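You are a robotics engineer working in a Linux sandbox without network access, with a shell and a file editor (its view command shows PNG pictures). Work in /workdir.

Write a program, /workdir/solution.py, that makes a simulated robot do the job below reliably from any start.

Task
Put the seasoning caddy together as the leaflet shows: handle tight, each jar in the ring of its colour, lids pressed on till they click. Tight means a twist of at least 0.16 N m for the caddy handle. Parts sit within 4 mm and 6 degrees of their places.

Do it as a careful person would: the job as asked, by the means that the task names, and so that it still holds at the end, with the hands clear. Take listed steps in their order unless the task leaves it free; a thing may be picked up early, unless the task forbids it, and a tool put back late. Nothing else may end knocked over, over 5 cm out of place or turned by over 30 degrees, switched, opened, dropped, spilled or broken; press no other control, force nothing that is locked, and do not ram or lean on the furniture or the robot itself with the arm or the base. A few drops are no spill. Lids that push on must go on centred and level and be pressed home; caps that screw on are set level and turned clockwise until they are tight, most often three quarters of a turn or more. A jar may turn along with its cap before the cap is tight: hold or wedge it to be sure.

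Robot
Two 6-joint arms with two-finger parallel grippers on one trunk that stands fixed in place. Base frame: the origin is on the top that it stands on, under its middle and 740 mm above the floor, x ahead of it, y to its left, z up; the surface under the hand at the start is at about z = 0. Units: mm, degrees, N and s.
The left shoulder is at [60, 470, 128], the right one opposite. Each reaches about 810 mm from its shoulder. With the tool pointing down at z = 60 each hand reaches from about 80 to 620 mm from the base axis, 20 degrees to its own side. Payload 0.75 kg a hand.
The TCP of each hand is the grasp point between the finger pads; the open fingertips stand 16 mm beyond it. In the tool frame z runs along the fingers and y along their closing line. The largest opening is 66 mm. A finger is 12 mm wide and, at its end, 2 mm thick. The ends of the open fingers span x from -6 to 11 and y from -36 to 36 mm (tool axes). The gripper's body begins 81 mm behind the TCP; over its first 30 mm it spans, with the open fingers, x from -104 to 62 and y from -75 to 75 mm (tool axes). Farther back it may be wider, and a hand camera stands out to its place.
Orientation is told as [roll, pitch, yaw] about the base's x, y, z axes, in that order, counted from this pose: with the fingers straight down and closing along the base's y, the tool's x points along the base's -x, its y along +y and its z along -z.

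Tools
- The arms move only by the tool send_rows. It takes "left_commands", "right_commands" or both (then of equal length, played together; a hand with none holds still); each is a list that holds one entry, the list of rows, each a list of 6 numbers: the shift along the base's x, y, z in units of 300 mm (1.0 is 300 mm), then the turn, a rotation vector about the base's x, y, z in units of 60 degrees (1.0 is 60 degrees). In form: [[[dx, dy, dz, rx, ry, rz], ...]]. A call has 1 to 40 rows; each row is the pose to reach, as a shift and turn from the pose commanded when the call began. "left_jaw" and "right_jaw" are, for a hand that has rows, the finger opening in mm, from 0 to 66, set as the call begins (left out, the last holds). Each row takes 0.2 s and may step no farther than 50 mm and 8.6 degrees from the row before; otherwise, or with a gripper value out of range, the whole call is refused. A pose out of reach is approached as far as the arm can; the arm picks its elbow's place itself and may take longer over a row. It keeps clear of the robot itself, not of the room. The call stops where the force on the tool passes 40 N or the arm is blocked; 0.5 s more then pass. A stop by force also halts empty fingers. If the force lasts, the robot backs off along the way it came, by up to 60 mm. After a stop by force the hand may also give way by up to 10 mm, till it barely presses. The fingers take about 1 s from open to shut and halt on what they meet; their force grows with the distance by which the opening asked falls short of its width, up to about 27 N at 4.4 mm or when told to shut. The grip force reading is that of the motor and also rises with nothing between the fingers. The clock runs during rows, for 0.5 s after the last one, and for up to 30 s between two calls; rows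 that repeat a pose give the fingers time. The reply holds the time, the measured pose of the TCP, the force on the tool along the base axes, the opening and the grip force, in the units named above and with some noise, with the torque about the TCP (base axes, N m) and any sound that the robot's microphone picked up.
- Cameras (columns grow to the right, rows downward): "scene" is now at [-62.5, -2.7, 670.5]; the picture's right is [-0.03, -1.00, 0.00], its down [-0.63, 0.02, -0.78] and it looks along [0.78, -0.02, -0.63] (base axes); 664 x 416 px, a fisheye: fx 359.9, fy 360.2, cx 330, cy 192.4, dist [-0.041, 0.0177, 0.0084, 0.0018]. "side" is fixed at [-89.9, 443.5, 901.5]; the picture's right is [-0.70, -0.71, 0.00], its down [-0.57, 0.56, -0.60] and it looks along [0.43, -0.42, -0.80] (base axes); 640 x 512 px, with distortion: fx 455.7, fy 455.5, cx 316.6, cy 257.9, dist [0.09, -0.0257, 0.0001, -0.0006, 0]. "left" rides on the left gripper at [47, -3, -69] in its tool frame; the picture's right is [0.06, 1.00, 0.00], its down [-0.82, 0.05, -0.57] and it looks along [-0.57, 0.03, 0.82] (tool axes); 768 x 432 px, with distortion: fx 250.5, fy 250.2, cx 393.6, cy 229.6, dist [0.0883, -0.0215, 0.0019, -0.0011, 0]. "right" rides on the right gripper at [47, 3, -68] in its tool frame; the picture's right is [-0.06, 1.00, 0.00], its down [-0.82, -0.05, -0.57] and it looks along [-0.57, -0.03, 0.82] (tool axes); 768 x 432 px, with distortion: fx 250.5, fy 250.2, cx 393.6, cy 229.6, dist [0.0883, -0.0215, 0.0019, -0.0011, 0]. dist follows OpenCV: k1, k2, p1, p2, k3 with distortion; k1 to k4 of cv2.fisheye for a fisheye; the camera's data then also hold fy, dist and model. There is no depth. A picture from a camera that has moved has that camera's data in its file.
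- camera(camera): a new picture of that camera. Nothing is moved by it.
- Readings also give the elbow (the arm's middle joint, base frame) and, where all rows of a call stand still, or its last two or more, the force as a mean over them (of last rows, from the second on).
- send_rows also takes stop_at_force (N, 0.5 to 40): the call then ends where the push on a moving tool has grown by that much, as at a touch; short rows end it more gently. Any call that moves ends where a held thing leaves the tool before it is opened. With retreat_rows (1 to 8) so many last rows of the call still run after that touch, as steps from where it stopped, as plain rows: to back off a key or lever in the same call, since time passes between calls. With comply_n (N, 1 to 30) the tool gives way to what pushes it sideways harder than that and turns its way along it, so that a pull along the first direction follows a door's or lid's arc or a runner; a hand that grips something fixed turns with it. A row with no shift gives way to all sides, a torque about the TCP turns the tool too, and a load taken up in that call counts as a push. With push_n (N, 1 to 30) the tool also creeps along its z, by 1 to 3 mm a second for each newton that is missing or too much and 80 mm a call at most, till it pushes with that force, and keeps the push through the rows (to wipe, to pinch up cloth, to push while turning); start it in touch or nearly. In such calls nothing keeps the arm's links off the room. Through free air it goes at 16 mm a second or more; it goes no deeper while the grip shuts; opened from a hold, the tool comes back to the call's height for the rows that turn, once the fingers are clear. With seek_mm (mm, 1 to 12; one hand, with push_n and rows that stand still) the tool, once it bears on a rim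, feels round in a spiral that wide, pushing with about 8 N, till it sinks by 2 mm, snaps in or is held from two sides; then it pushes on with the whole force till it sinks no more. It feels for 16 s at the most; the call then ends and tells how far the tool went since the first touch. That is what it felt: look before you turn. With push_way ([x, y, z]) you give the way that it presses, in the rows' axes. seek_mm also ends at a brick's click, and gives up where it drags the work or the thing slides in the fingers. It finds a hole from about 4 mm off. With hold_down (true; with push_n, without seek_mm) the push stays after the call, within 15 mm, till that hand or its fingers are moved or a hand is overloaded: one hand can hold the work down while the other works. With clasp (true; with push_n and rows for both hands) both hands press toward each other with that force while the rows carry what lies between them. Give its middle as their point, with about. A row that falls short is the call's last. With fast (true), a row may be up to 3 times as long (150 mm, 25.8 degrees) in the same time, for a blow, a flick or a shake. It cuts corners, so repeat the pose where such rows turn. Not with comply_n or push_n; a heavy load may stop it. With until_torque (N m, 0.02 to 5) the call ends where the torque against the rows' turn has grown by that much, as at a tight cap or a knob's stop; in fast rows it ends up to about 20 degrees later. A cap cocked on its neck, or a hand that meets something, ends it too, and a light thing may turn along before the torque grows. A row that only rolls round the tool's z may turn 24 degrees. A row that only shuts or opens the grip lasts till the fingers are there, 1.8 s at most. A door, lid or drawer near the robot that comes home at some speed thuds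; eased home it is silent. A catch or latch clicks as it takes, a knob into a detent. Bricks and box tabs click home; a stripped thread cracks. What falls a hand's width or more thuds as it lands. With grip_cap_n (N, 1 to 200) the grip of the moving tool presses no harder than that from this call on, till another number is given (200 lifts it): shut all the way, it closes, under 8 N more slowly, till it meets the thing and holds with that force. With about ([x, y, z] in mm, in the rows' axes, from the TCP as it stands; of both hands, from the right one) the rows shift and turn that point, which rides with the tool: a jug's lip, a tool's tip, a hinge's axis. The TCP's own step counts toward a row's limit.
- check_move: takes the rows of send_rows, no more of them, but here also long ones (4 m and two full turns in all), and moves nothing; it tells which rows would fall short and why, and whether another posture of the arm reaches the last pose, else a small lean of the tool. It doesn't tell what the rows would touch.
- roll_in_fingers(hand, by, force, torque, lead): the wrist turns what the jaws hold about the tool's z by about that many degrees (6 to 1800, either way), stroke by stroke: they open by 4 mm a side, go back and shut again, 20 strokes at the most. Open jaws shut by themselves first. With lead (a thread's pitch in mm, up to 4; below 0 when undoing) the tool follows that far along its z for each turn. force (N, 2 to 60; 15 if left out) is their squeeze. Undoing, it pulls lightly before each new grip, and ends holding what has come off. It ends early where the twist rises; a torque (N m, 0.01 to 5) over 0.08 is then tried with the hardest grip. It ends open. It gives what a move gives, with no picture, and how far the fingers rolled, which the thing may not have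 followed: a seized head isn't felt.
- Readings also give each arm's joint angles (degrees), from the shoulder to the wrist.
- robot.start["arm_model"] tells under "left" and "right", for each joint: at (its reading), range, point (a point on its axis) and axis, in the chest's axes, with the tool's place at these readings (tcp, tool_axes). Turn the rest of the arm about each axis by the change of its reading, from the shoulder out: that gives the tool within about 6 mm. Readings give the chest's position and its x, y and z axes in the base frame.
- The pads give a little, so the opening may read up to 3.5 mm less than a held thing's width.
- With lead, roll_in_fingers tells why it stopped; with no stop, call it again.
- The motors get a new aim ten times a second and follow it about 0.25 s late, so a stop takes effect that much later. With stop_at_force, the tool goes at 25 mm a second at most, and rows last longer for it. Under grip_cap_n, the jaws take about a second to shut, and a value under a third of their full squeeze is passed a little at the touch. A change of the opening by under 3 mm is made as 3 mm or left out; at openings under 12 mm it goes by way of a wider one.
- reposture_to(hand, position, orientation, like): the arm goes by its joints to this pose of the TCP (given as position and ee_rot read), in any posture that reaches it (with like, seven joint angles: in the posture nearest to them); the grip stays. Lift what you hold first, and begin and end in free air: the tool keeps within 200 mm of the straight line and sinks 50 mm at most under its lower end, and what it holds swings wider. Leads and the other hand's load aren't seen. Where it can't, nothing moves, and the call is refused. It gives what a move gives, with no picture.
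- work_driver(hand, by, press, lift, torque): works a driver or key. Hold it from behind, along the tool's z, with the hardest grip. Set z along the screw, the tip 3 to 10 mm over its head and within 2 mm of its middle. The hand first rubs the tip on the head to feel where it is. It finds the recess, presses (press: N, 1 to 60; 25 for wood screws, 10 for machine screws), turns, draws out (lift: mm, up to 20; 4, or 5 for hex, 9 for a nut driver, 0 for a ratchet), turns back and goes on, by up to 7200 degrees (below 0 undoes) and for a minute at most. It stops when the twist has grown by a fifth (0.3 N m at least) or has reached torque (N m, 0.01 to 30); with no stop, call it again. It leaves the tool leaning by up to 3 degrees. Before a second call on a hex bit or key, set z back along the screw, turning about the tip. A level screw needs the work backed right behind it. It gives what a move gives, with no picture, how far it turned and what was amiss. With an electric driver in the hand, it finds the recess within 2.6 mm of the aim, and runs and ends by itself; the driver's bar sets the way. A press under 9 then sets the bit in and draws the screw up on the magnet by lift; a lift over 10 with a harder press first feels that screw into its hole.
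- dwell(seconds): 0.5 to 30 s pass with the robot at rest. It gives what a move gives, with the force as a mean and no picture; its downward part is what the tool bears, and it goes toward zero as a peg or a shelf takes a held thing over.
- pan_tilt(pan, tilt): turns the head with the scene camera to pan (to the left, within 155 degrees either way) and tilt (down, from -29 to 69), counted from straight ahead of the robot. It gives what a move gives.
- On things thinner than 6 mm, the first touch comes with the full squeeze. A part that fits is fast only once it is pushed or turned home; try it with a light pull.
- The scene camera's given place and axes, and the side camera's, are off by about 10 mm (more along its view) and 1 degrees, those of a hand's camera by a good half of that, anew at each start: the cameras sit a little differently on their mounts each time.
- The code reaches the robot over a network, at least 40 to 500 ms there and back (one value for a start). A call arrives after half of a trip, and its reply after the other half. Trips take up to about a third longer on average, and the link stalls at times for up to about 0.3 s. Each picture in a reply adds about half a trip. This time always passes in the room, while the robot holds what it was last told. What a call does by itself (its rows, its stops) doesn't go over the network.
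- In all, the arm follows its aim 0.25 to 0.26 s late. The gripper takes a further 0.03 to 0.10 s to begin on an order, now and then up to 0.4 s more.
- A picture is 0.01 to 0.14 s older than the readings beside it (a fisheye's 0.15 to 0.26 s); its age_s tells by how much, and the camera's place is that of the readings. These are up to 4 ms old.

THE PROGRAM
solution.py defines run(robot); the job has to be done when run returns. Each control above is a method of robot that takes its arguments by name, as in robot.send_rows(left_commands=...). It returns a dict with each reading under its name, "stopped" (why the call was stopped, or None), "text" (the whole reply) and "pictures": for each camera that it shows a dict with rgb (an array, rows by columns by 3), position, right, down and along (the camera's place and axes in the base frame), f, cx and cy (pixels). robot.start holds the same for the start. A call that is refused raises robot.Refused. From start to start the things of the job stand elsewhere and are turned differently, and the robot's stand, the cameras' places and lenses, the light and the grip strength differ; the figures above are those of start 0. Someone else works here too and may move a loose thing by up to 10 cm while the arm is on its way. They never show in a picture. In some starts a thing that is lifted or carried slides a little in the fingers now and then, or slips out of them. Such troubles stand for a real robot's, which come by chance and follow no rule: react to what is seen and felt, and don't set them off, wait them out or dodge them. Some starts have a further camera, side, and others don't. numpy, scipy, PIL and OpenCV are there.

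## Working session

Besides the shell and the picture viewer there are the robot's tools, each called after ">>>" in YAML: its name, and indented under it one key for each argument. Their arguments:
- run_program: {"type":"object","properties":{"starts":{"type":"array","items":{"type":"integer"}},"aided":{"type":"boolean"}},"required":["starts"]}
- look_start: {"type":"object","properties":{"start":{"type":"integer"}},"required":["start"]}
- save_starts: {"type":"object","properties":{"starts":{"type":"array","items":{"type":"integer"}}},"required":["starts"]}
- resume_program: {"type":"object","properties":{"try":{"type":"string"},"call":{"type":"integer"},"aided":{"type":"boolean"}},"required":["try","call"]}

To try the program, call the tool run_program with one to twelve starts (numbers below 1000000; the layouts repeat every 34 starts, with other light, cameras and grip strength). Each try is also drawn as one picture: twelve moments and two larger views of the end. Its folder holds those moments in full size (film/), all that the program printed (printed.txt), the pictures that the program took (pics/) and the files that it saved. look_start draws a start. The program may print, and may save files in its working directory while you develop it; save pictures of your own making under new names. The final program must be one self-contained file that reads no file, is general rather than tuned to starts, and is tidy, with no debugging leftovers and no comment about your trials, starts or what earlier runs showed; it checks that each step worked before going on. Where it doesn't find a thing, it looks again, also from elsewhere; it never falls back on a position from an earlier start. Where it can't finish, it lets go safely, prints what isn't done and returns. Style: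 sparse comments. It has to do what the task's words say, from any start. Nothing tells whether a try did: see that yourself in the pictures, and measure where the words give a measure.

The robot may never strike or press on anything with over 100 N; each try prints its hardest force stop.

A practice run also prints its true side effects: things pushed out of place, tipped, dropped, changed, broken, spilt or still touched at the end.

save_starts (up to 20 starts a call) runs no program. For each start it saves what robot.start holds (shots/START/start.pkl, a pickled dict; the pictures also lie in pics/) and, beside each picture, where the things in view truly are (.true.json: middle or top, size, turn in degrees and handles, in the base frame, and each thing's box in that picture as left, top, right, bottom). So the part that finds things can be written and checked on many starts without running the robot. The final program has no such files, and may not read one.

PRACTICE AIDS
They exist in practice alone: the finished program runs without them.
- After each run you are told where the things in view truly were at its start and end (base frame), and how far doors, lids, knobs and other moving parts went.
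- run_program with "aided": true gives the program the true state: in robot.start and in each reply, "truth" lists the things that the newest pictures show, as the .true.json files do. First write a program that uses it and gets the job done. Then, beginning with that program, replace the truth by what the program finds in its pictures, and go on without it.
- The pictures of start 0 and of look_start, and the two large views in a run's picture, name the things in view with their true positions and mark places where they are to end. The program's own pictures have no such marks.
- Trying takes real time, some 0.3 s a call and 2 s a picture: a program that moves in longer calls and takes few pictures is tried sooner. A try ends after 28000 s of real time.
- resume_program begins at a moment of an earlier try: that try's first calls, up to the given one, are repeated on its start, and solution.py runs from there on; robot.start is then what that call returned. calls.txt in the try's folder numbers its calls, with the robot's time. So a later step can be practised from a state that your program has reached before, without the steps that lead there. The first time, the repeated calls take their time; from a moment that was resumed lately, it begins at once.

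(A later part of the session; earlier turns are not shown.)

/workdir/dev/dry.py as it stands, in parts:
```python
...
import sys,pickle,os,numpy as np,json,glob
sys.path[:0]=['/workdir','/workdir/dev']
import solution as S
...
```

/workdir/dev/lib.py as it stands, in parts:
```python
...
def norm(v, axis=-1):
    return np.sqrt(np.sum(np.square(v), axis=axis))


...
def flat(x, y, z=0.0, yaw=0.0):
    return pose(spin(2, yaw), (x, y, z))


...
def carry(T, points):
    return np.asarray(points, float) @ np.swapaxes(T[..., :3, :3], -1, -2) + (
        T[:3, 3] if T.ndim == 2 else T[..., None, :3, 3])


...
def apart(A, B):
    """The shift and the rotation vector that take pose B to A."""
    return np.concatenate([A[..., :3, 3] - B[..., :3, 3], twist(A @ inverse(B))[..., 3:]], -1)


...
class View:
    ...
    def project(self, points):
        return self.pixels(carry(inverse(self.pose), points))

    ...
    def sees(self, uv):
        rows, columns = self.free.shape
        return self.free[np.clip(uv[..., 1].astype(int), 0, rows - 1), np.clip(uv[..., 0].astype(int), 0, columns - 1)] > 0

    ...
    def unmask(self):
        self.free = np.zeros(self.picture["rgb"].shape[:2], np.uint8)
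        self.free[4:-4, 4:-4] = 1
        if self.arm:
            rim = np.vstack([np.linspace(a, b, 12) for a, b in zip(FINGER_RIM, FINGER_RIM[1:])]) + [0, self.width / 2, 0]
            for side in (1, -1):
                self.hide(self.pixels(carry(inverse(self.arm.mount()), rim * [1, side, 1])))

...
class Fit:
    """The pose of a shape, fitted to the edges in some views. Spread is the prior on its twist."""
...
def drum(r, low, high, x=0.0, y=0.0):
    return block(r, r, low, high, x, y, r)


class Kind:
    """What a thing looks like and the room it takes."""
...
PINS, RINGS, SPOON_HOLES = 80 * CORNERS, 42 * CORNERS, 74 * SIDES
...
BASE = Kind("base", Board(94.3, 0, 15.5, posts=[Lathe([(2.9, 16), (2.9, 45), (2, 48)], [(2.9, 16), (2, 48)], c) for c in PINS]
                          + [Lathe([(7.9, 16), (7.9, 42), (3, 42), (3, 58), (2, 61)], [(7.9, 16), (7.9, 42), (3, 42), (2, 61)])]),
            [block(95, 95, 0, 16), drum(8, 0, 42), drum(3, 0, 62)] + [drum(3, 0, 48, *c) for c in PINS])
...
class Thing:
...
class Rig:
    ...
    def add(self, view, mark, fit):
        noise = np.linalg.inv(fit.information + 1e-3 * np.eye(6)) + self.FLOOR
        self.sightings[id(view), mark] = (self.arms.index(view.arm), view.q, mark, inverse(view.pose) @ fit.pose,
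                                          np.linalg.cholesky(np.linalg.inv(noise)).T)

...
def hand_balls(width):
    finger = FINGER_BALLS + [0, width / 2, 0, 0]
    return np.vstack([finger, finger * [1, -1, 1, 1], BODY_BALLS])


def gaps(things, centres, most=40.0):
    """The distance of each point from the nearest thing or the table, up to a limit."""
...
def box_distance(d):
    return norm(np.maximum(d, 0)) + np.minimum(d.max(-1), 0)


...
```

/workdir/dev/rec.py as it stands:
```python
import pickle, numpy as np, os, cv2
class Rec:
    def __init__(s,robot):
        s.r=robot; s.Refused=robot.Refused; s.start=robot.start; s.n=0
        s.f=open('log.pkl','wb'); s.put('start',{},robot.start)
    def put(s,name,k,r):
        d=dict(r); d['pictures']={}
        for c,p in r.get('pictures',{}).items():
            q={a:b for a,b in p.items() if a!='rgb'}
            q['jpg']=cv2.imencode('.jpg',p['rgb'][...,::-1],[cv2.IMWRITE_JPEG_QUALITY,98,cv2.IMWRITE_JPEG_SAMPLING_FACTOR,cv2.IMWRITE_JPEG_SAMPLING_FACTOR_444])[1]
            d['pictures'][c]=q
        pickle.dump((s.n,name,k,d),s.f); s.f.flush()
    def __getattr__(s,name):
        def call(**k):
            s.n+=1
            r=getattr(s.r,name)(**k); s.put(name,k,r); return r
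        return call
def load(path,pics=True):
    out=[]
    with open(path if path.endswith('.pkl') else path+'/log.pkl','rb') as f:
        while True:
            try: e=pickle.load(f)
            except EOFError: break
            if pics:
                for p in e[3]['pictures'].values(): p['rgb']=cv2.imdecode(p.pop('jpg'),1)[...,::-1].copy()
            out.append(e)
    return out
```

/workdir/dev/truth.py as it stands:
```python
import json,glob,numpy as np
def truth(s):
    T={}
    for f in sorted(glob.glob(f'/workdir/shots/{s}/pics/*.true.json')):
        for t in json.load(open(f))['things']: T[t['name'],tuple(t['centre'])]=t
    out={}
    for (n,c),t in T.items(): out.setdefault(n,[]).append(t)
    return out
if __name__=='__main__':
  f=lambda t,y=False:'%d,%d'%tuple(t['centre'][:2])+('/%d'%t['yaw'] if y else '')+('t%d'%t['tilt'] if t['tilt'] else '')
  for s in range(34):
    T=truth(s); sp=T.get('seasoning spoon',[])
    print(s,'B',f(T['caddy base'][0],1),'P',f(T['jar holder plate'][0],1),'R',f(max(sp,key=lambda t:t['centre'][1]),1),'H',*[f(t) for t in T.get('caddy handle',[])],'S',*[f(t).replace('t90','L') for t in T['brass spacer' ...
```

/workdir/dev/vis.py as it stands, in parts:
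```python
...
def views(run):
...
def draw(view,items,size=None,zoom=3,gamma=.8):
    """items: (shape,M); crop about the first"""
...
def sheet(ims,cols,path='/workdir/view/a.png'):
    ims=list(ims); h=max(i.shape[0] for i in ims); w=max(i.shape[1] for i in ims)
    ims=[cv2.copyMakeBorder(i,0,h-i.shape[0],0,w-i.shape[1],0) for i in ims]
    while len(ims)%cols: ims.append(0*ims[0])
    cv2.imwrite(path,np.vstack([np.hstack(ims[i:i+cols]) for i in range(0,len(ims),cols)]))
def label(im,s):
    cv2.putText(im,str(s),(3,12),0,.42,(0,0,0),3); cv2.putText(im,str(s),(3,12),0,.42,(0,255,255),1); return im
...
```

```bash
cd /workdir && cat runs/009_start1/out.txt | cut -c1-170 | head -150
```

```text
left plate 335 4.3
   0.62 0.91 444 [0.] 0.11
   0.61 0.89 481 [3. 6.] 0.13
   0.66 0.87 431 [2. 7. 0.] 0.12
   0.63 0.82 489 [3. 8. 1. 0.] 0.13
   0.69 0.95 409 [6. 6. 1. 0. 2.] 0.12
   0.7 0.93 451 [5. 6. 1. 0. 3. 2.] 0.11
left base 93 38.0
   0.44 0.64 243 [ 6.  7.  1.  0.  3.  3. 17.] 0.16
   0.36 0.66 136 [  5.   8.   2.   0.   3.   3.  24. 145.] 0.14
right base 336 1.7
   0.37 0.53 321 [  5.   8.   2.   0.   3.   3.  24. 146.   0.] 0.14
   0.36 0.65 221 [  5.   8.   2.   0.   3.   3.  24. 145.   6.   2.] 0.14
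   0.44 0.63 355 [  5.   8.   2.   0.   3.   3.  22. 148.  11.   2.  44.] 0.16
   0.42 0.64 289 [  5.   8.   2.   0.   3.   3.  22. 150. 169.   2.  11.   7.] 0.15
   0.43 0.62 310 [  5.   8.   2.   0.   3.   3.  21. 151. 151.   2.  24.   5.  80.] 0.18
right plate 75 75.4
   0.63 0.86 502 [  5.   7.   1.   1.   3.   2. 145.  69. 178.  20.  65.  33.  38.   2.] 0.12
   0.47 0.88 178 [  5.   8.   1.   1.   3.   2. 164.  66. 185.  16.  97.  45.  26.   1.
   7.] 0.11
[ -0.13   0.08   0.06  -0.5   -1.33  -2.94 -11.98   1.55   1.58   0.47
   0.5   -0.11   0.02  -0.45  -0.09  -0.07  -0.04  -0.  ] [ 0.22  0.34  0.14 -1.77  0.22 -1.75 -0.47  3.57  2.82 -0.21 -0.25 -0.12
 -0.02  0.45  0.15  0.13  0.    0.  ] [array([369.32476638, 120.30885638,  35.46964255,  14.0665094 ]), array([ 313.70167724, -116.93647792,    0.51046276,  -94.50333893]
[ 160 -150    0] 6.0 [ 1. -4.  9.] 90.1
[ 330 -150    0] 6.0 [ 2. -2. -0.] 92.9
[ 500 -150    0] 5.0 [ 5. -3. -5.] 95.7
[ 500 -380    0] 6.0 [ 4. -1. -3.] 98.7
[ 330 -380    0] 4.0 [-1. -3.  6.] 101.5
[ 160 -380    0] 17.0 [-1. -1.  8.] 104.3
[ 160 -600    0] 18.0 [ 1.  2. -2.] 111.7
[ 330 -600    0] 4.0 [-1.  2. -2.] 114.5
[ 500 -600    0] 3.0 [ 5.  1. -6.] 117.2
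[ 160 -110    0] 33.0 [ -2.   1. -10.] 125.9
[ 330 -110    0] 38.0 [ 0.  2. -1.] 128.5
[ 500 -110    0] 54.0 [ 6.  2. -1.] 130.8
[500 120   0] 22.0 [2. 3. 2.] 133.7
[330 120   0] 4.0 [-3. -2.  2.] 136.1
[160 120   0] 5.0 [-1. -2.  5.] 139.0
[160 340   0] 7.0 [-0.  2.  6.] 142.0
[330 340   0] 5.0 [ 2.  2. -2.] 144.8
[500 340   0] 4.0 [ 1.  5. -5.] 147.6
(300, 250) 0 [ 0.21  1.07 -0.47] [-0.13  0.1  -0.21  0.03  0.52 -0.53]
(300, 250) 1 [ 0.2  -0.76  0.15] [ 0.09 -0.06  0.09  0.04 -0.23  0.27]
(300, 250) 2 [-0.46  0.48  0.14] [-0.12 -0.03  0.06  0.01 -0.08  0.07]
   down [-0.19 -0.83 -9.68] [-0.03 -0.11  0.06 -0.08  0.1  -0.07]
   steps 0 [[-0.0, -0.05, 0.25, -0.05, -0.0], [0.18, -0.06, 0.65, -0.06, 0.02]]
   steps 1.5 [[0.1, 0.15, -0.02, 0.37, -0.0], [-0.02, 0.36, -0.22, 0.03, -0.01]]
(300, 250) 0 [0.49 1.57 0.55] [-0.04 -0.07  0.19 -0.15  0.14 -0.12]
(300, 250) 1 [ 0.78 -0.04  1.35] [ 0.2   0.11  0.14 -0.16 -0.02  0.61]
(300, 250) 2 [ 0.21 -0.33 -0.03] [ 0.13 -0.1   0.11 -0.11 -0.17  0.04]
   down [-0.07 -0.19 -9.9 ] [-0.01 -0.11  0.1  -0.   -0.09 -0.07]
   steps 0 [[-0.03, -0.0, -0.0, 0.26, -0.0], [-0.06, 0.09, 0.0, 0.56, 0.02]]
   steps 1.5 [[0.41, -0.02, 0.23, -0.05, 0.14], [0.0, -0.09, 0.24, -0.29, 0.28]]
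(300, 250) 0 [-1.21  0.91  0.76] [-0.37  0.26 -0.13  0.15  0.13 -0.3 ]
(300, 250) 1 [-0.6   0.97  0.13] [-0.04 -0.17  0.21 -0.25 -0.23 -0.4 ]
(300, 250) 2 [ 0.64 -0.59  0.75] [ 0.12  0.23 -0.1   0.06  0.18  0.21]
   down [ -0.1    0.2  -10.49] [ 0.03  0.03  0.06  0.01 -0.09 -0.03]
   steps 0 [[0.22, -0.07, 0.08, -0.07, 0.18], [0.0, -0.0, 0.03, -0.06, 0.49]]
   steps 1.5 [[0.26, 0.2, -0.07, 0.21, 0.13], [-0.31, 0.23, -0.01, 0.09, 0.23]]
(300, 250) 0 [3.43 0.37 2.9 ] [ 0.49  0.06  0.5  -0.2   0.1   1.05]
(300, 250) 1 [-0.82  0.1   0.76] [-0.13  0.07  0.07  0.03 -0.24 -0.54]
(300, 250) 2 [ 1.16  0.55 -0.16] [ 0.12 -0.17  0.16 -0.08  0.11  0.15]
   down [-0.51 -0.9  -9.99] [-0.07 -0.18  0.19  0.02 -0.01 -0.14]
   steps 0 [[-0.0, 0.1, -0.0, 0.52, 0.0], [0.1, 0.04, -0.06, 0.4, -0.07]]
   steps 1.5 [[-0.0, 0.0, 0.21, -0.0, -0.01], [0.07, 0.13, 0.22, 0.04, 0.01]]
(300, 250) 0 [ 0.8  -1.97  0.47] [ 0.37  0.05  0.04 -0.04 -0.24 -0.12]
(300, 250) 1 [-0.28  0.15 -1.33] [-0.03 -0.13 -0.11 -0.04  0.09 -0.01]
(300, 250) 2 [0.77 0.79 1.26] [ 0.01 -0.13  0.39 -0.03 -0.21 -0.08]
   down [  0.09  -0.61 -10.79] [-0.1  -0.03  0.19  0.01 -0.15 -0.16]
   steps 0 [[-0.0, -0.0, 0.21, -0.0, -0.0], [0.04, -0.04, 0.41, 0.04, 0.04]]
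   steps 1.5 [[0.21, -0.0, 0.21, -0.0, 0.0], [0.33, 0.02, 0.34, -0.08, 0.03]]
(350, 30) 0 [ -1.66   2.02 -10.81] [-0.38 -0.81 -0.64  0.26  0.6  -0.3 ]
(350, 30) 1 [ 1.19  0.01 -0.58] [ 0.19 -0.09  0.05 -0.21  0.14  0.26]
(350, 30) 2 [-0.43 -0.41  0.89] [-0.14 -0.14  0.43  0.31 -0.51  0.  ]
   down [ 1.000e-02 -1.300e-01 -1.071e+01] [-0.01 -0.34  0.74  0.   -0.62  0.01]
   steps 0 [[-0.0, -0.0, -0.0, 0.29, 0.04], [0.02, -0.03, -0.07, 0.52, 0.17]]
   steps 1.5 [[0.24, -0.01, 0.12, 0.09, 0.07], [-0.31, 0.16, -0.04, 0.1, 0.18]]
(350, 30) 0 [ 2.64  0.88 -0.61] [ 0.25 -0.72  1.14 -0.16 -0.49  0.21]
(350, 30) 1 [-0.7   0.11 -0.36] [-0.15  0.42 -0.81  0.19  0.68  0.07]
(350, 30) 2 [ 0.62 -0.57  4.41] [ 0.13  0.1   0.68 -0.1  -0.63  0.19]
   down [  0.14   0.31 -10.7 ] [ 0.01  0.24 -0.28 -0.01  0.18 -0.05]
   steps 0 [[-0.0, 0.28, -0.0, -0.08, 0.07], [-0.0, 0.28, -0.02, 0.69, 0.13]]
   steps 1.5 [[0.29, -0.07, 0.28, -0.01, 0.0], [-0.16, 0.2, 0.14, 0.24, -0.31]]
(350, 30) 0 [-1.38  0.02 -4.82] [ 0.05 -0.57  0.07 -0.43 -0.32  0.33]
(350, 30) 1 [ 0.33 -0.1   0.  ] [-0.01  0.29 -0.51  0.11  0.5  -0.15]
(350, 30) 2 [ 0.47 -1.26  3.14] [-0.02  0.27  0.13  0.35 -0.28 -0.26]
   down [ -0.1   -0.05 -12.9 ] [ 0.    0.31  0.01  0.01  0.04 -0.16]
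   steps 0 [[0.06, -0.0, -0.0, 0.01, 0.02], [0.12, -0.04, 0.06, 0.42, -0.16]]
   steps 1.5 [[0.2, -0.05, 0.28, 0.1, -0.02], [0.04, 0.29, 0.01, -0.19, 0.38]]
(350, 30) 0 [-3.42  2.36 -7.93] [-0.52 -1.36  0.9   0.19 -0.84 -0.32]
(350, 30) 1 [ 0.1  -0.87  0.  ] [ 0.09  0.76 -1.37 -0.06  0.99 -0.05]
(350, 30) 2 [ 0.78 -0.3  -0.56] [-0.01 -0.17  0.2   0.24 -0.13  0.29]
   down [-0.31 -0.68 -9.2 ] [-0.01 -0.22  0.24 -0.01 -0.02  0.02]
   steps 0 [[0.0, 0.02, -0.02, -0.0, 0.34], [0.01, 0.18, -0.14, -0.06, 0.69]]
   steps 1.5 [[0.06, 0.18, 0.07, -0.09, 0.37], [-0.46, 0.56, -0.33, 0.06, 0.41]]
(350, 30) 0 [  0.97   0.28 -11.35] [ 0.15 -0.8  -0.76 -0.21  0.6   0.11]
(350, 30) 1 [ 0.99 -0.32  1.18] [ 0.05 -0.53  1.19  0.15 -0.84  0.03]
(350, 30) 2 [ 0.05  0.15 -0.35] [-0.02  0.32 -0.65  0.05  0.56 -0.04]
   down [-0.01 -0.19 -9.91] [-0.01 -0.05  0.07 -0.01 -0.02 -0.19]
   steps 0 [[-0.05, 0.09, -0.05, 0.05, -0.0], [0.2, 0.11, 0.18, -0.16, -0.07]]
   steps 1.5 [[0.09, 0.43, -0.06, 0.28, -0.0], [0.02, 0.47, 0.12, -0.02, -0.07]]
(200, 100) 0 [-3.01  0.15 -0.66] [-0.43  0.27 -0.5   0.07  0.36 -0.26]
(200, 100) 1 [ 0.73 -0.44  1.81] [ 0.18  0.24  0.01 -0.11 -0.01  0.16]
(200, 100) 2 [ 1.03  0.93 -0.59] [ 0.12 -0.14  0.08 -0.07  0.22  0.1 ]
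   down [ 0.44 -1.46 -9.49] [-0.14 -0.24  0.23  0.01  0.01 -0.19]
   steps 0 [[0.05, 0.19, -0.0, -0.0, -0.0], [-0.04, 0.0, 0.02, 0.03, 0.02]]
   steps 1.5 [[0.36, 0.13, 0.12, 0.05, 0.19], [0.21, 0.21, 0.34, -0.04, -0.12]]
(200, 100) 0 [-2.45 -0.47 -0.4 ] [-0.4   0.02 -0.11  0.19 -0.21 -0.21]
(200, 100) 1 [-1.19  0.83 -0.04] [-0.18 -0.01 -0.   -0.04  0.1  -0.46]
(200, 100) 2 [-0.78 -0.42  2.06] [-0.05  0.36 -0.1  -0.06  0.01  0.16]
   down [  0.74   0.54 -10.8 ] [-0.08  0.17 -0.07  0.01 -0.09 -0.14]
   steps 0 [[0.01, -0.0, 0.1, -0.0, -0.0], [-0.05, 0.06, 0.16, 0.03, 0.05]]
   steps 1.5 [[0.11, 0.1, 0.39, -0.0, 0.0], [-0.01, 0.01, 0.07, 0.0, -0.01]]
(200, 100) 0 [ 0.56 -0.73  1.08] [ 0.05  0.19 -0.05  0.12 -0.04 -0.35]
(200, 100) 1 [ 0.86 -0.31 -0.52] [ 0.05  0.09 -0.23  0.16  0.31  0.15]
(200, 100) 2 [-0.02  0.14  0.85] [ 0.05 -0.07  0.27 -0.12 -0.31 -0.3 ]
   down [  0.14  -0.16 -10.38] [ 0.01  0.03  0.03 -0.08 -0.02  0.07]
   steps 0 [[-0.05, -0.0, 0.31, -0.0, 0.15], [-0.04, 0.06, 0.09, 0.05, 0.43]]
   steps 1.5 [[0.27, -0.04, -0.04, 0.22, -0.04], [-0.14, 0.16, 0.14, -0.17, 0.17]]
(200, 100) 0 [-0.39 -1.89 -0.9 ] [ 0.09  0.25 -0.49 -0.07  0.13  0.27]
(200, 100) 1 [-0.21  0.4   2.5 ] [-0.08  0.13  0.31  0.06 -0.28  0.17]
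(200, 100) 2 [ 0.6  -1.17 -2.49] [ 0.13 -0.18 -0.24  0.03  0.05  0.3 ]
   down [ 0.26  1.03 -7.71] [ 0.01 -0.05 -0.39  0.02  0.21  0.06]
   steps 0 [[0.17, -0.04, 0.05, 0.03, -0.0], [0.29, -0.05, -0.03, 0.56, 0.05]]
   steps 1.5 [[0.18, 0.28, 0.04, 0.05, 0.04], [0.16, -0.06, 0.11, 0.14, 0.14]]
(200, 100) 0 [-2.64  1.31  0.4 ] [-0.59 -0.24  0.39  0.29 -0.46 -0.6 ]
(200, 100) 1 [-1.43 -1.01 -2.63] [-0.12  0.26 -0.86 -0.04  0.72 -0.44]
(200, 100) 2 [ 1.03 -0.62  0.07] [ 0.2  -0.18  0.25 -0.04 -0.38  0.35]
   down [ 0.14 -0.41 -7.6 ] [-0.06 -0.22 -0.18  0.04  0.3  -0.11]
   steps 0 [[0.2, -0.0, 0.03, -0.0, 0.02], [0.22, 0.07, -0.07, 0.04, 0.36]]
   steps 1.5 [[0.17, 0.31, -0.01, 0.1, 0.07], [0.18, -0.29, 0.49, 0.05, 0.11]]
(420, 350) 0 [-1.57 -1.75  2.07] [ 0.2   0.4  -0.1  -0.07 -0.39  0.16]
(420, 350) 1 [ 1.06 -0.19 -0.76] [ 0.15 -0.07 -0.06 -0.12  0.31  0.25]
(420, 350) 2 [-0.06 -0.97  0.18] [ 0.09  0.03 -0.01  0.07 -0.1   0.24]
   down [-0.66 -0.07 -9.09] [ 0.05 -0.21  0.09 -0.05  0.03  0.11]
   steps 0 [[-0.0, 0.05, -0.0, 0.2, -0.0], [0.06, -0.0, 0.02, 0.13, 0.04]]
   steps 1.5 [[0.26, -0.09, 0.2, -0.06, 0.26], [0.22, 0.06, -0.17, 0.25, 0.27]]
(420, 350) 0 [3.17 0.03 2.02] [ 0.13 -0.18  0.62  0.05  0.03 -0.43]
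(420, 350) 1 [-0.11 -0.44 -0.25] [ 0.05 -0.14  0.13  0.02 -0.25  0.29]
(420, 350) 2 [-0.68 -0.53  0.82] [ 0.13  0.45 -0.43 -0.17  0.37 -0.09]
   down [-0.25  0.31 -9.19] [ 0.1  -0.1  -0.03 -0.07  0.06  0.05]
   steps 0 [[0.06, -0.0, 0.29, -0.07, 0.07], [-0.05, -0.13, 0.04, 0.22, -0.05]]
   steps 1.5 [[0.22, 0.23, 0.06, 0.15, -0.07], [0.25, 0.2, -0.22, 0.06, 0.22]]
(420, 350) 0 [-0.97 -0.33  2.11] [ 0.04  0.44 -0.12 -0.07 -0.05  0.09]
(420, 350) 1 [ 0.22  0.7  -0.97] [-0.14 -0.26  0.12  0.07 -0.07 -0.2 ]
(420, 350) 2 [0.06 0.39 0.4 ] [ 0.06  0.05  0.01 -0.19  0.04  0.14]
   down [ 0.19 -1.27 -9.4 ] [-0.21 -0.06 -0.04  0.01  0.11 -0.27]
   steps 0 [[0.1, -0.04, 0.27, -0.0, 0.2], [0.01, -0.07, 0.23, 0.03, 0.11]]
   steps 1.5 [[0.27, 0.02, -0.11, 0.23, 0.04], [0.23, -0.11, 0.15, 0.51, -0.27]]
(420, 350) 0 [-0.12  0.74  0.16] [-0.01  0.16 -0.18 -0.18  0.28  0.23]
```

```bash
cd /workdir && cat > dev/t18.py <<'E'
import sys; sys.path.insert(0,'/workdir/dev')
from lib import *
import pickle,collections,re
np.set_printoptions(precision=0,suppress=True,linewidth=170)
res=pickle.load(open('runs/009_start0/check.pkl','rb'))
c=collections.Counter(re.sub(r'[-\d.]+','#',t)[:230] for G,q,t in res)
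for k,v in c.most_common(8): print(v,k)
E
python3 dev/t18.py; python3 dev/truth.py | head -40
```

```text
255 every row is in reach
77 left hand would fall short: row # (row #: the arm would meet the robot's body; short by # mm and # degrees; no clear posture reaches the last pose from here)
34 left hand would fall short: row # (row #: the arm would meet the robot's body; short by # mm and # degrees; no clear posture reaches the last pose from here; it does with the tool turned by [#, #, #] degrees about the base axes)
21 left hand would fall short: row #, # (row #: joint # at its end (# is at the shoulder); short by # mm and # degrees; another posture of the arm reaches the last pose)
7 left hand would fall short: row #, # (row #: joint # at its end (# is at the shoulder); short by # mm and # degrees; no clear posture reaches the last pose from here; it does with the tool turned by [#, #, #] degrees about the bas
6 left hand would fall short: row #, # (row #: joint # at its end (# is at the shoulder); short by # mm and # degrees; no clear posture reaches the last pose from here)
0 B 329,-18/-103 P 352,246/-93 R 420,-210/-90 H 554,398t85 S 136,352 497,208L 501,424L 450,368 J 340,-192 327,-273 340,-356 504,-393 L 149,-112
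1 B 313,-115/-94 P 367,122/14 R 420,-310/-90 H 149,317t85 S 181,233L 449,300 217,38 514,283 J 164,-43 340,-374 340,-456 202,-618 L 315,-294
2 B 259,-134/-92 P 325,110/-90 R 420,-310/-90 H 511,241t85 S 229,233 161,20 212,-22L 159,315 J 500,-430 358,-368 340,-456 264,-633 L 177,-285t5
3 B 299,25/-85 P 279,268/110 R 420,-160/-90 H 459,322t78 S 230,410 495,301 371,456 508,380 J 297,-131 320,-215 283,-313 373,-324 L 192,-136t27
4 B 293,32/-92 P 317,279/-93 R 423,-152/-82 H 462,491t85 S 175,429L 201,335 310,481L 492,370 J 449,-73t16 360,-220 366,-308 432,-435t19 L 344,-132
5 B 300,-130/-90 P 325,110/-90 R 420,-310/-90 H 492,149t85 S 167,232 440,229 515,274 331,305 J 446,-231t14 288,-382 340,-456 268,-603 L 251,-463
6 B 290,-122/-90 P 325,110/-90 R 420,-310/-90 H 517,316t85 S 171,280 503,193 396,255 400,326 J 281,-277 293,-379 340,-456 171,-580 L 185,-280t18
7 B 301,22/-89 P 325,250/-90 R 433,-170/-90 H 475,119t86 S 153,376 462,205 372,463 175,231L J 241,-249 353,-234 368,-314 518,-295 L 270,-138
8 B 287,76/-94 P 301,320/-94 R 420,-110/-90 H 378,501t78 S 189,428 493,376 463,260 200,529L J 477,-233 340,-174 340,-256 296,-419 L 451,14
9 B 319,-35/-90 P 325,210/-90 R 437,-214/-87 H 118,188t85 S 181,339 505,310 456,416 235,409 J 351,-187 360,-282 365,-364 491,-498t14 L 136,-169
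10 B 287,-122/-88 P 298,121/-68 R 410,-307/-89 H 494,16t86 S 185,266 232,330L 499,213 290,286 J 454,-194 331,-372 331,-454 415,-596t14 L 349,-276
11 B 270,-37/-89 P 368,226/172 R 420,-210/-90 H 517,216t85 S 138,354 233,254 213,198 496,375 J 457,-101 340,-274 340,-356 503,-406 L 499,-325
12 B 298,-43/-89 P 337,202/-89 R 420,-210/-90 H 499,390t85 S 183,380 151,189 499,281 201,186 J 518,-318 340,-274 367,-354 329,-527 L 241,-378
13 B 324,-57/-96 P 299,195/-82 R 420,-260/-90 H 297,399t86 S 164,329 226,376 429,137 447,88L J 141,-186 340,-324 340,-406 489,-387 L 209,-399
14 B 300,-30/-90 P 308,205/-95 R 420,-210/-90 H 332,435t85 S 136,339 478,318 174,440 462,118 J 361,-197 340,-274 292,-358 517,-344 L 246,-170
15 B 293,-81/-92 P 325,160/-90 R 433,-269/-93 H 493,64t86 S 192,283 203,240 248,359 196,349 J 518,-391 366,-325 344,-410 316,-541t24 L 480,-490
16 B 263,-126/-95 P 297,122/-80 R 420,-310/-90 H 533,150t85 S 136,260 340,272 207,334L 481,307 J 445,-234t16 340,-374 340,-456 217,-298 L 512,-441
17 B 293,-140/-90 P 315,114/-89 R 420,-310/-90 H 454,207t94 S 138,242 505,107 399,272 185,321 J 221,-446 340,-374 340,-456 512,-549 L 453,-246t24
18 B 300,-30/-90 P 325,210/-90 R 420,-210/-90 H 219,418t78 S 176,328L 477,362 513,288 296,408 J 363,-173 331,-269 326,-365 207,-511 L 447,-118
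19 B 285,-40/-91 P 325,210/-90 R 420,-210/-90 H 348,389t77 S 232,379 512,257 470,226 285,88 J 268,-207 353,-276 340,-356 249,-449 L 145,-134
20 B 287,-27/-85 P 325,210/-90 R 408,-217/-90 H 95,211t85 S 181,311L 478,226 185,119L 498,343 J 459,-215t15 296,-278 329,-363 516,-442 L 211,-234
21 B 316,-132/-91 P 295,114/-93 R 421,-317/-91 H 267,301t94 S 183,260 161,328 480,297 149,35L J 341,-297 339,-379 291,-456 475,-418 L 222,-525
22 B 300,-80/-90 P 335,147/-87 R 420,-260/-90 H 493,248t86 S 179,257L 269,334 334,355 214,202 J 445,-190t21 340,-324 340,-406 209,-449 L 159,-187
23 B 263,-3/-87 P 322,231/-89 R 415,-209/-92 H 494,379t85 S 225,352 442,136 518,269 135,354 J 327,-528 321,-267 329,-352 503,-418 L 466,41
24 B 254,-116/-88 P 326,141/-94 R 433,-310/-90 H 401,266t86 S 189,262L 148,27 285,267 511,271 J 347,-288 353,-375 354,-457 410,-608 L 325,-548
25 B 278,-22/-89 P 321,203/-89 R 420,-210/-90 H 498,432t85 S 185,325 442,218 247,344 454,331 J 174,-232t13 319,-282 340,-356 390,-499t14 L 262,-174
26 B 286,-126/-89 P 365,99/-93 R 408,-315/-91 H 373,360t86 S 169,250 149,294 503,132 448,305 J 221,-421 327,-378 347,-460 292,-298 L 192,-282
27 B 304,-16/-81 P 300,250/7 R 420,-210/-90 H 454,347t78 S 167,387L 484,167 453,84 436,254 J 340,-192 340,-274 340,-356 371,-470 L 215,-196
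28 B 261,14/-91 P 325,260/-90 R 420,-160/-90 H 297,415t86 S 170,383 483,225 472,289 348,463 J 340,-142 340,-224 340,-306 432,-453 L 229,-133
29 B 311,-28/-88 P 325,210/-90 R 420,-210/-90 H 522,374t85 S 177,312L 169,82 472,266L 205,225 J 340,-192 294,-267 340,-356 473,-231t15 L 132,-101
30 B 285,-18/89 P 333,211/-90 R 411,-222/-90 H 463,258t94 S 180,336 321,421L 198,395 441,421 J 498,-441 331,-286 358,-363 516,-341 L 241,-181
31 B 310,-221/178 P 309,6/-91 R 420,-410/-90 H 447,140t94 S 198,182 183,-157 286,206L 386,223 J 485,-576 340,-474 307,-558 151,-663 L 142,-347
32 B 290,-115/-90 P 284,121/161 R 420,-310/-90 H 301,302t94 S 230,260 136,-16 464,6 474,274L J 235,-272 340,-374 340,-456 280,-540 L 146,-218
33 B 264,-31/-94 P 313,221/-88 R 420,-210/-90 H 478,343t85 S 156,356 211,418L 262,396 487,264 J 231,-444 340,-274 355,-356 262,-215 L 450,-119
```

```bash
cd /workdir && cat > dev/t18.py <<'E'
import sys; sys.path.insert(0,'/workdir/dev')
from lib import *
import pickle,collections,re
np.set_printoptions(precision=0,suppress=True,linewidth=170)
res=pickle.load(open('runs/009_start0/check.pkl','rb'))
res=[r for r in res if 'at its end' not in r[2]]
G=np.array([r[0] for r in res]); q=np.array([r[1] for r in res]); bad=np.array(['meet' in r[2] for r in res])
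sh=np.array([60,470,128.])
r=norm(G[:,:2,3]-sh[:2])
for lo in range(100,240,15):
    m=(r>=lo)&(r<lo+15); print(lo,m.sum(),bad[m].sum())
from scipy.optimize import minimize
def feat(x):
    out=[]
    balls=hand_balls(66); c=carry(G,balls[:,:3])
    th=[Thing(Kind('f',None,[drum(x[0],0,x[1]),drum(x[2],0,x[3])]),flat(60,470))]
    return (gaps(th,c+[0,0,0],300.) if 0 else np.minimum(*[box_distance(np.stack([norm(c[...,:2]-sh[:2])-a,c[...,2]-b],-1)) for a,b in((x[0],x[1]),(x[2],x[3]))])-balls[:,3]).min(1)
def loss(x):
    d=feat(x); return np.mean(np.log1p(np.exp(np.where(bad,d,-d)/3)))
for x0 in ([112,22,80,170],[130,70,80,170],[100,100,60,300]):
    o=minimize(loss,x0,method='Nelder-Mead'); d=feat(o.x); print(o.x,round(o.fun,3),((d<0)!=bad).sum(),np.sort(d[bad])[-10:],np.sort(d[~bad])[:10])
for i in np.argsort(-d*bad)[:8]: print(q[i],G[i,:3,3]-sh*[1,1,0],d[i].round(),res[i][2][60:140])
E
python3 dev/t18.py
```

```text
100 43 38
115 45 37
130 35 16
145 34 11
160 42 5
175 44 3
190 34 0
205 34 0
220 44 1
235 11 0
[ 94.  30. 104.  82.] 0.071 8 [-2. -2. -2. -1. -1.  2.  2.  2.  5. 20.] [-5. -3. -1.  0.  1.  1.  2.  3.  3.  3.]
[105.  79.  68. 112.] 0.051 5 [-3. -3. -2. -1. -1. -1. -0.  1.  2.  3.] [-3. -3.  0.  1.  1.  1.  2.  3.  3.  3.]
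[105.  80. -10. 506.] 0.06 9 [-3. -2. -2. -1. -1.  1.  3.  3.  4.  4.] [-4. -4. -3. -0.  0.  1.  2.  2.  3.  3.]
[ 19. -30. 149.  -9.  73.  11.] [121.   6.  82.] 4.0  the robot's body; short by 4.0 mm and 0.0 degrees; no clear posture reaches the
[ 25. -58. 157. -29.  95. 136.] [ 62. -81. 126.] 4.0  the robot's body; short by 20.0 mm and 0.0 degrees; no clear posture reaches th
[-87. -53. 153.  -3.  69. -63.] [  -4. -121.  106.] 3.0  the robot's body; short by 7.0 mm and 0.0 degrees; no clear posture reaches the
[-52. -42. 151.  -8.  77. 102.] [ 37. -95.  97.] 3.0  the robot's body; short by 9.0 mm and 0.0 degrees; no clear posture reaches the
[ 23. -10. 143. -10.  72. 142.] [141.  20.  53.] 1.0  the robot's body; short by 11.0 mm and 0.0 degrees; no clear posture reaches th
[ 30. -18. 133. -11.  80. -41.] [175.  56. 118.] 51.0 
[  7.  -6. 123. -15.  85. 142.] [224. -27. 121.] 91.0 
[ 10. -28. 159.  23.  21. -45.] [222.  71.  50.] 35.0 
```

```bash
cd /workdir && for s in 0 2 3 4 8 10 16 17 24 29 31; do echo == $s; grep -B0 -m1 -A0 'array' runs/009_start$s/out.txt | cut -c1-10 >/dev/null; awk '/^(left|right) (plate|base)/{printf "%s %s: ",$1,$2} /^   [0-9]/{printf "%s ",$2}' runs/009_start$s/out.txt | cut -c1-200; echo; done
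```

```text
== 0
left plate: 0.91 0.96 0.96 0.95 0.98 0.92 left base: 0.71 0.76 right base: 0.67 0.7 0.7 0.77 0.54 right plate: 0.93 

== 2
left plate: 0.98 0.99 0.93 0.98 0.96 0.94 left base: 0.76 right base: 0.78 0.52 0.75 0.7 0.73 right plate: 0.88 0.94 

== 3
left plate: 0.92 0.91 0.98 0.94 0.92 0.94 left base: 0.78 0.79 right base: 0.8 0.72 0.66 0.61 0.64 right plate: 0.89 

== 4
left plate: 0.91 0.89 0.92 0.97 0.94 0.84 left base: 0.68 0.64 right base: 0.72 0.73 0.75 0.72 0.57 right plate: 0.32 0.88 

== 8
left plate: 0.91 0.98 0.95 0.92 0.97 0.93 left base: 0.75 0.77 right base: 0.6 0.66 0.72 0.66 0.53 right plate: 0.8 0.83 0.11 

== 10
left plate: 0.94 0.97 0.95 0.86 0.97 0.9 left base: 0.58 0.76 right base: 0.81 0.76 0.76 0.76 right plate: 0.92 0.74 

== 16
left plate: 0.93 0.97 0.94 0.95 0.96 0.94 left base: 0.77 right base: 0.73 0.64 0.71 0.78 right plate: 0.93 0.85 

== 17
left plate: 0.94 0.91 0.91 0.84 0.94 0.93 left base: 0.7 0.63 right base: 0.73 0.59 0.74 0.84 0.67 right plate: 0.97 0.87 0.12 

== 24
left plate: 0.88 0.91 0.91 0.88 0.97 0.93 left base: 0.74 right base: 0.37 0.74 0.75 0.65 right plate: 0.97 0.88 

== 29
left plate: 0.97 0.93 0.95 0.94 0.93 left base: 0.79 0.74 right base: 0.58 0.52 0.72 0.73 0.69 right plate: 0.99 0.86 

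== 31
left plate: 0.94 0.87 0.85 0.84 0.95 0.95 left base: 0.61 0.74 right base: 0.61 0.4 0.37 0.72 0.7 right plate: 0.98 0.91 
```

```bash
cd /workdir
cat > dev/t19.py <<'E'
from vis import *
import glob
for s in (0,1,2,3,4,8,10,16,17,24,29,31):
    L=load(f'runs/009_start{s}',False); first={}
    for t in L[0][3]['truth']: first.setdefault(t['name'],[]).append(t['centre'])
    moved=set()
    for n,name,k,r in L:
        for t in r.get('truth',[]) or []:
            if t['name'] in first and t['name'] not in('jar lid',):
                d=min(norm(np.subtract(t['centre'],c)) for c in first[t['name']])
                if d>3 and t['name'] not in moved: moved.add(t['name']); print(s,n,t['name'],t['centre'],first[t['name']],round(r.get('clock',0)))
print({t['name'] for t in L[0][3]['truth']})
E
cd dev && python3 -c "import os; os.chdir('..'); import sys; sys.path.insert(0,'dev'); exec(open('dev/t19.py').read())"; cd ..; ls runs/009_start1; grep -h -A2 '^\[' runs/009_start{0,2,3,4}/out.txt | grep -B1 array | cut -c1-220
```

```text
{'seasoning spoon', 'green chilli jar', 'jar lid', 'caddy base', 'chilli flake jar', 'peanut jar', 'brass spacer', 'jar holder plate', 'caddy handle', 'sugar jar'}
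calls.txt
film
film.png
log.pkl
out.txt
pics
printed.txt
solution.py
  0.22  0.59 -0.44 -0.03  0.05  0.01] [ 0.37 -0.36  0.44 -0.2   0.19  0.67 -1.39 -0.19  2.94  0.16  0.11  0.02
 -0.22 -0.59 -0.52  0.08  0.17  0.01] [array([345.03250721, 247.8545263 ,  35.47136653, -92.74529193]), array([ 323.59895193,  -17.29081537,    0.87128377, -102.11276433])] 75.8
--
  0.18 -0.49 -0.32 -0.04 -0.11  0.  ] [ 0.64  0.29 -0.24 -3.25  0.56  0.53 -1.31 -2.33  8.07 -0.    0.07  0.06
 -0.18  0.49 -0.56  0.05 -0.    0.01] [array([326.80617259, 107.93038316,  35.45016952, -90.19270236]), array([ 260.02436322, -135.80624649,    0.86423394,  -92.03461799])] 92.1
--
  0.15  0.07 -0.48 -0.13  0.    0.  ] [ 0.36  0.45 -0.43 -2.57  0.72 -1.88  5.29  9.87  2.62 -0.17  0.13 -0.24
 -0.15 -0.07 -0.31 -0.01 -0.14  0.01] [array([282.49423268, 266.29862239,  35.53901029, 109.91870321]), array([300.79023096,  22.90835938,   0.7461472 , -85.63051708])] 74.3
--
  0.17 -0.53  0.09  0.06 -0.17  0.  ] [ 0.57 -0.03  0.5  -2.66  1.04  1.55 -0.64  0.16 -1.86  0.39  0.16  0.04
 -0.17  0.53 -0.05  0.02 -0.03  0.01] [array([312.19954856, 276.65632797,  35.36746244, -92.93352923]), array([287.59356157,  30.10765466,   0.61844501, -92.4584075 ])] 82.2
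```

```bash
cd /workdir && cat > dev/t20.py <<'E'
from vis import *
A,V,T=views('runs/009_start1')
print([(n,v.arm.side if v.arm else 's') for n,v in V][:20])
A['left'].errors=np.array([-0.13,0.08,0.06,-0.5,-1.33,-2.94,-11.98,1.55,1.58,0.47,0.5,-0.11,0.02,-0.45,-0.09,-0.07,-0.04,0])
A['right'].errors=np.array([0.22,0.34,0.14,-1.77,0.22,-1.75,-0.47,3.57,2.82,-0.21,-0.25,-0.12,-0.02,0.45,0.15,0.13,0,0])
ims=[]
for n,v in V[7:14]:
    M=flat(313.7,-116.9,0.5,-94.5)
    f=Fit(BASE.shape,M,[v],[20,20,20,5,5,5],(9,7,5,3,2,1.5))
    print(n,f.share,apart(f.pose,M))
    ims.append(label(draw(v,[(BASE.shape,f.pose)],330,1.5),n))
sheet(ims[:6],3)
E
PYTHONPATH=dev python3 dev/t20.py
```

```text
Traceback (most recent call last):
  File "/workdir/dev/t20.py", line 1, in <module>
    from vis import *
  File "/workdir/dev/vis.py", line 2, in <module>
    from lib import *
  File "/workdir/dev/lib.py", line 4, in <module>
    import cv2
ModuleNotFoundError: No module named 'cv2'
```

View /workdir/view/a.png

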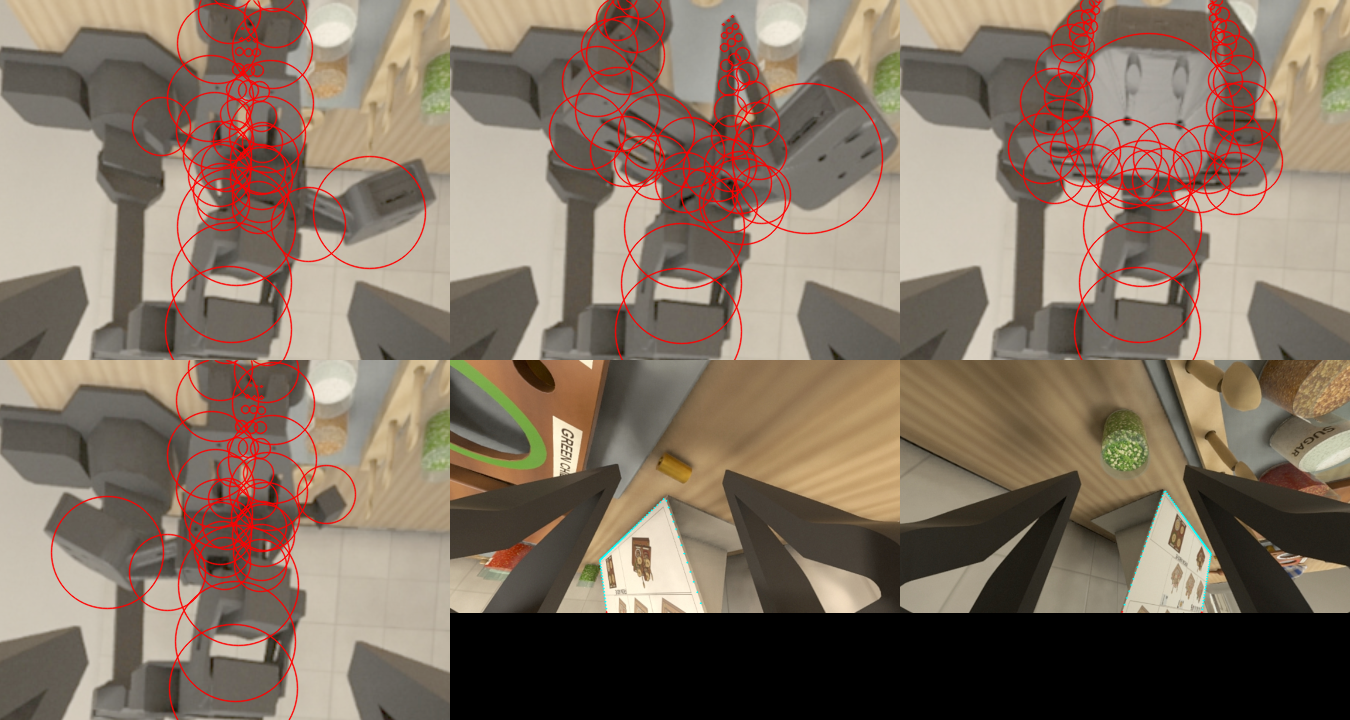

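```bash
cd /workdir && python3 dev/t20.py
```

```text
[(5, 's'), (7, 'left'), (9, 'left'), (11, 'left'), (13, 'left'), (15, 'left'), (17, 'left'), (19, 'left'), (22, 'left'), (25, 'right'), (27, 'right'), (29, 'right'), (31, 'right'), (33, 'right'), (35, 'right'), (38, 'right'), (40, 'right'), (42, 'right'), (44, 'right'), (46, 'right')]
19 0.5803796 [-1.56 -1.4  -1.94 -0.31  0.32 -0.13]
22 0.4358274 [-0.34 -0.79 -0.85 -0.4  -0.37  0.23]
25 0.52657443 [ 0.28  1.37 -2.11  0.65 -0.51  0.07]
27 0.6520313 [ 0.41  0.38  0.87  0.2  -0.23  0.04]
29 0.64043725 [ 0.03 -0.59  0.29 -0.28 -0.96  0.  ]
31 0.6435319 [0.2  0.37 1.12 0.49 0.13 0.21]
33 0.6182823 [-0.32  0.02  0.46 -0.3   0.49 -0.11]
```

View /workdir/view/a.png

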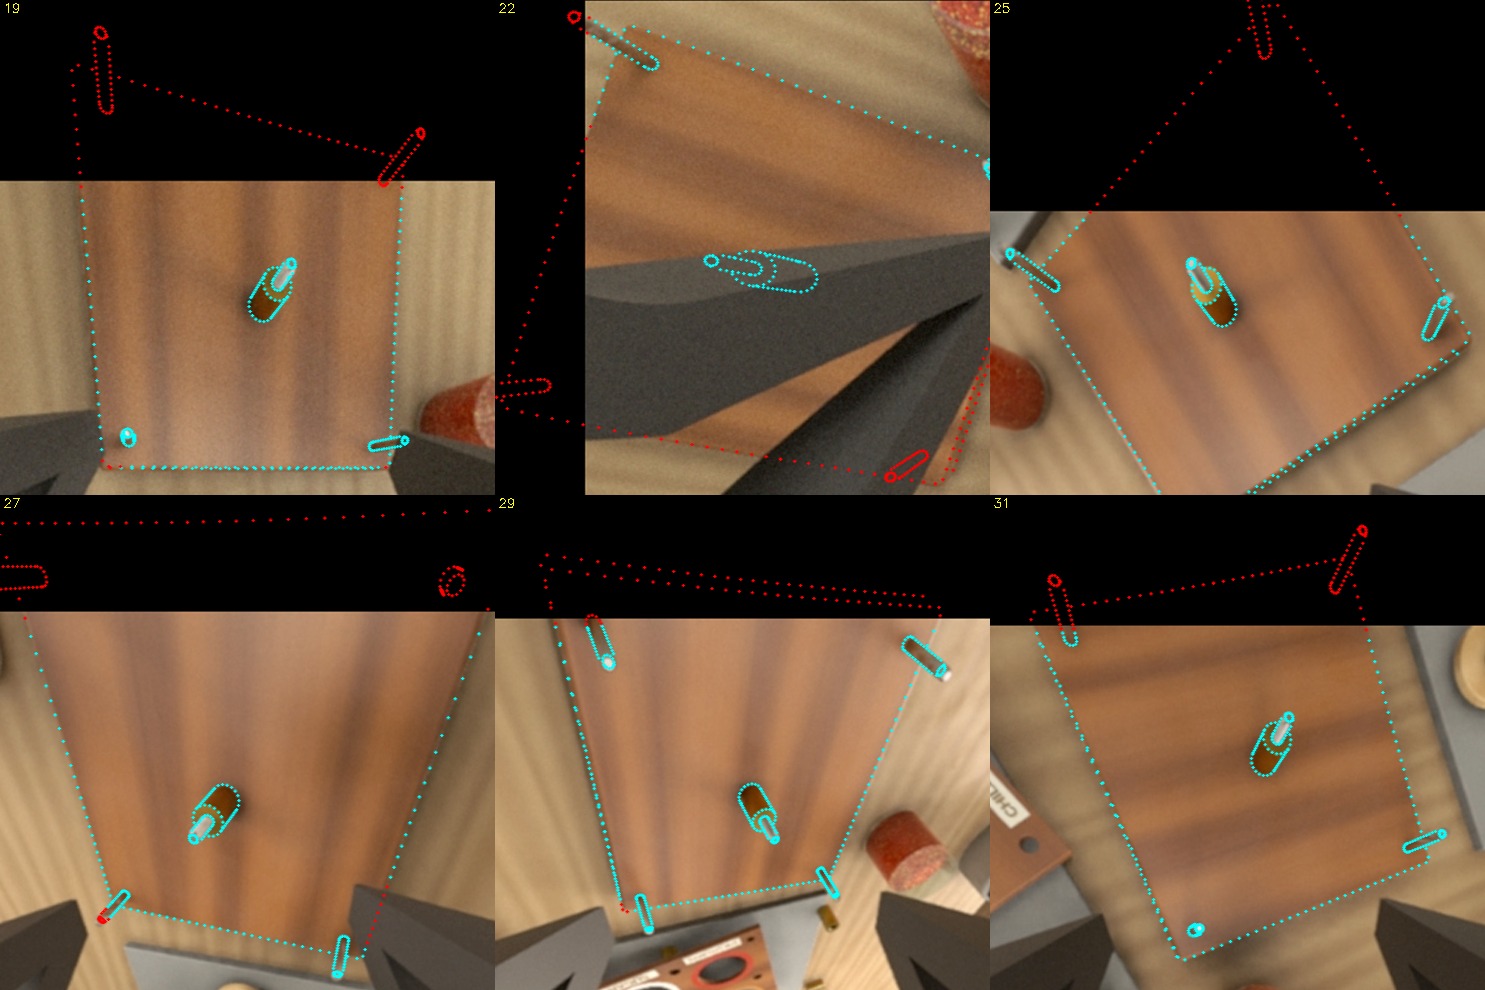

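```bash
cd /workdir && cat > dev/t20.py <<'E'
from vis import *
A,V,T=views('runs/009_start1')
A['left'].errors=np.array([-0.13,0.08,0.06,-0.5,-1.33,-2.94,-11.98,1.55,1.58,0.47,0.5,-0.11,0.02,-0.45,-0.09,-0.07,-0.04,0])
A['right'].errors=np.array([0.22,0.34,0.14,-1.77,0.22,-1.75,-0.47,3.57,2.82,-0.21,-0.25,-0.12,-0.02,0.45,0.15,0.13,0,0])
ims=[]
D=dict(V)
for n in (22,29):
    v=D[n]; v.unmask(); im=v.picture['rgb'][...,::-1].copy()
    c,_=cv2.findContours(v.free,cv2.RETR_LIST,cv2.CHAIN_APPROX_NONE); cv2.drawContours(im,c,-1,(0,255,255),1); ims.append(im)
top=np.hstack(ims); ims=[]
for n,k in ((25,0),(25,1),(25,2),(25,3),(29,0),(29,1),(29,2),(29,3),(31,0),(31,1),(31,2),(31,3)):
    v=D[n]; M=flat(313.7,-116.9,0.5,-94.5)
    f=Fit(BASE.shape,M,[v],[20,20,20,5,5,5],(9,7,5,3,2,1.5))
    if v.sees(v.project(carry(f.pose,[[*PINS[k],48]])))[0]: ims.append(draw(v,[(BASE.shape.posts[k],f.pose)],64,4))
bot=np.hstack(ims[:6]); bot=cv2.copyMakeBorder(bot,0,0,0,1536-bot.shape[1],0)
cv2.imwrite('view/a.png',np.vstack([top,bot]))
E
python3 dev/t20.py
```

```text
(no output)
```

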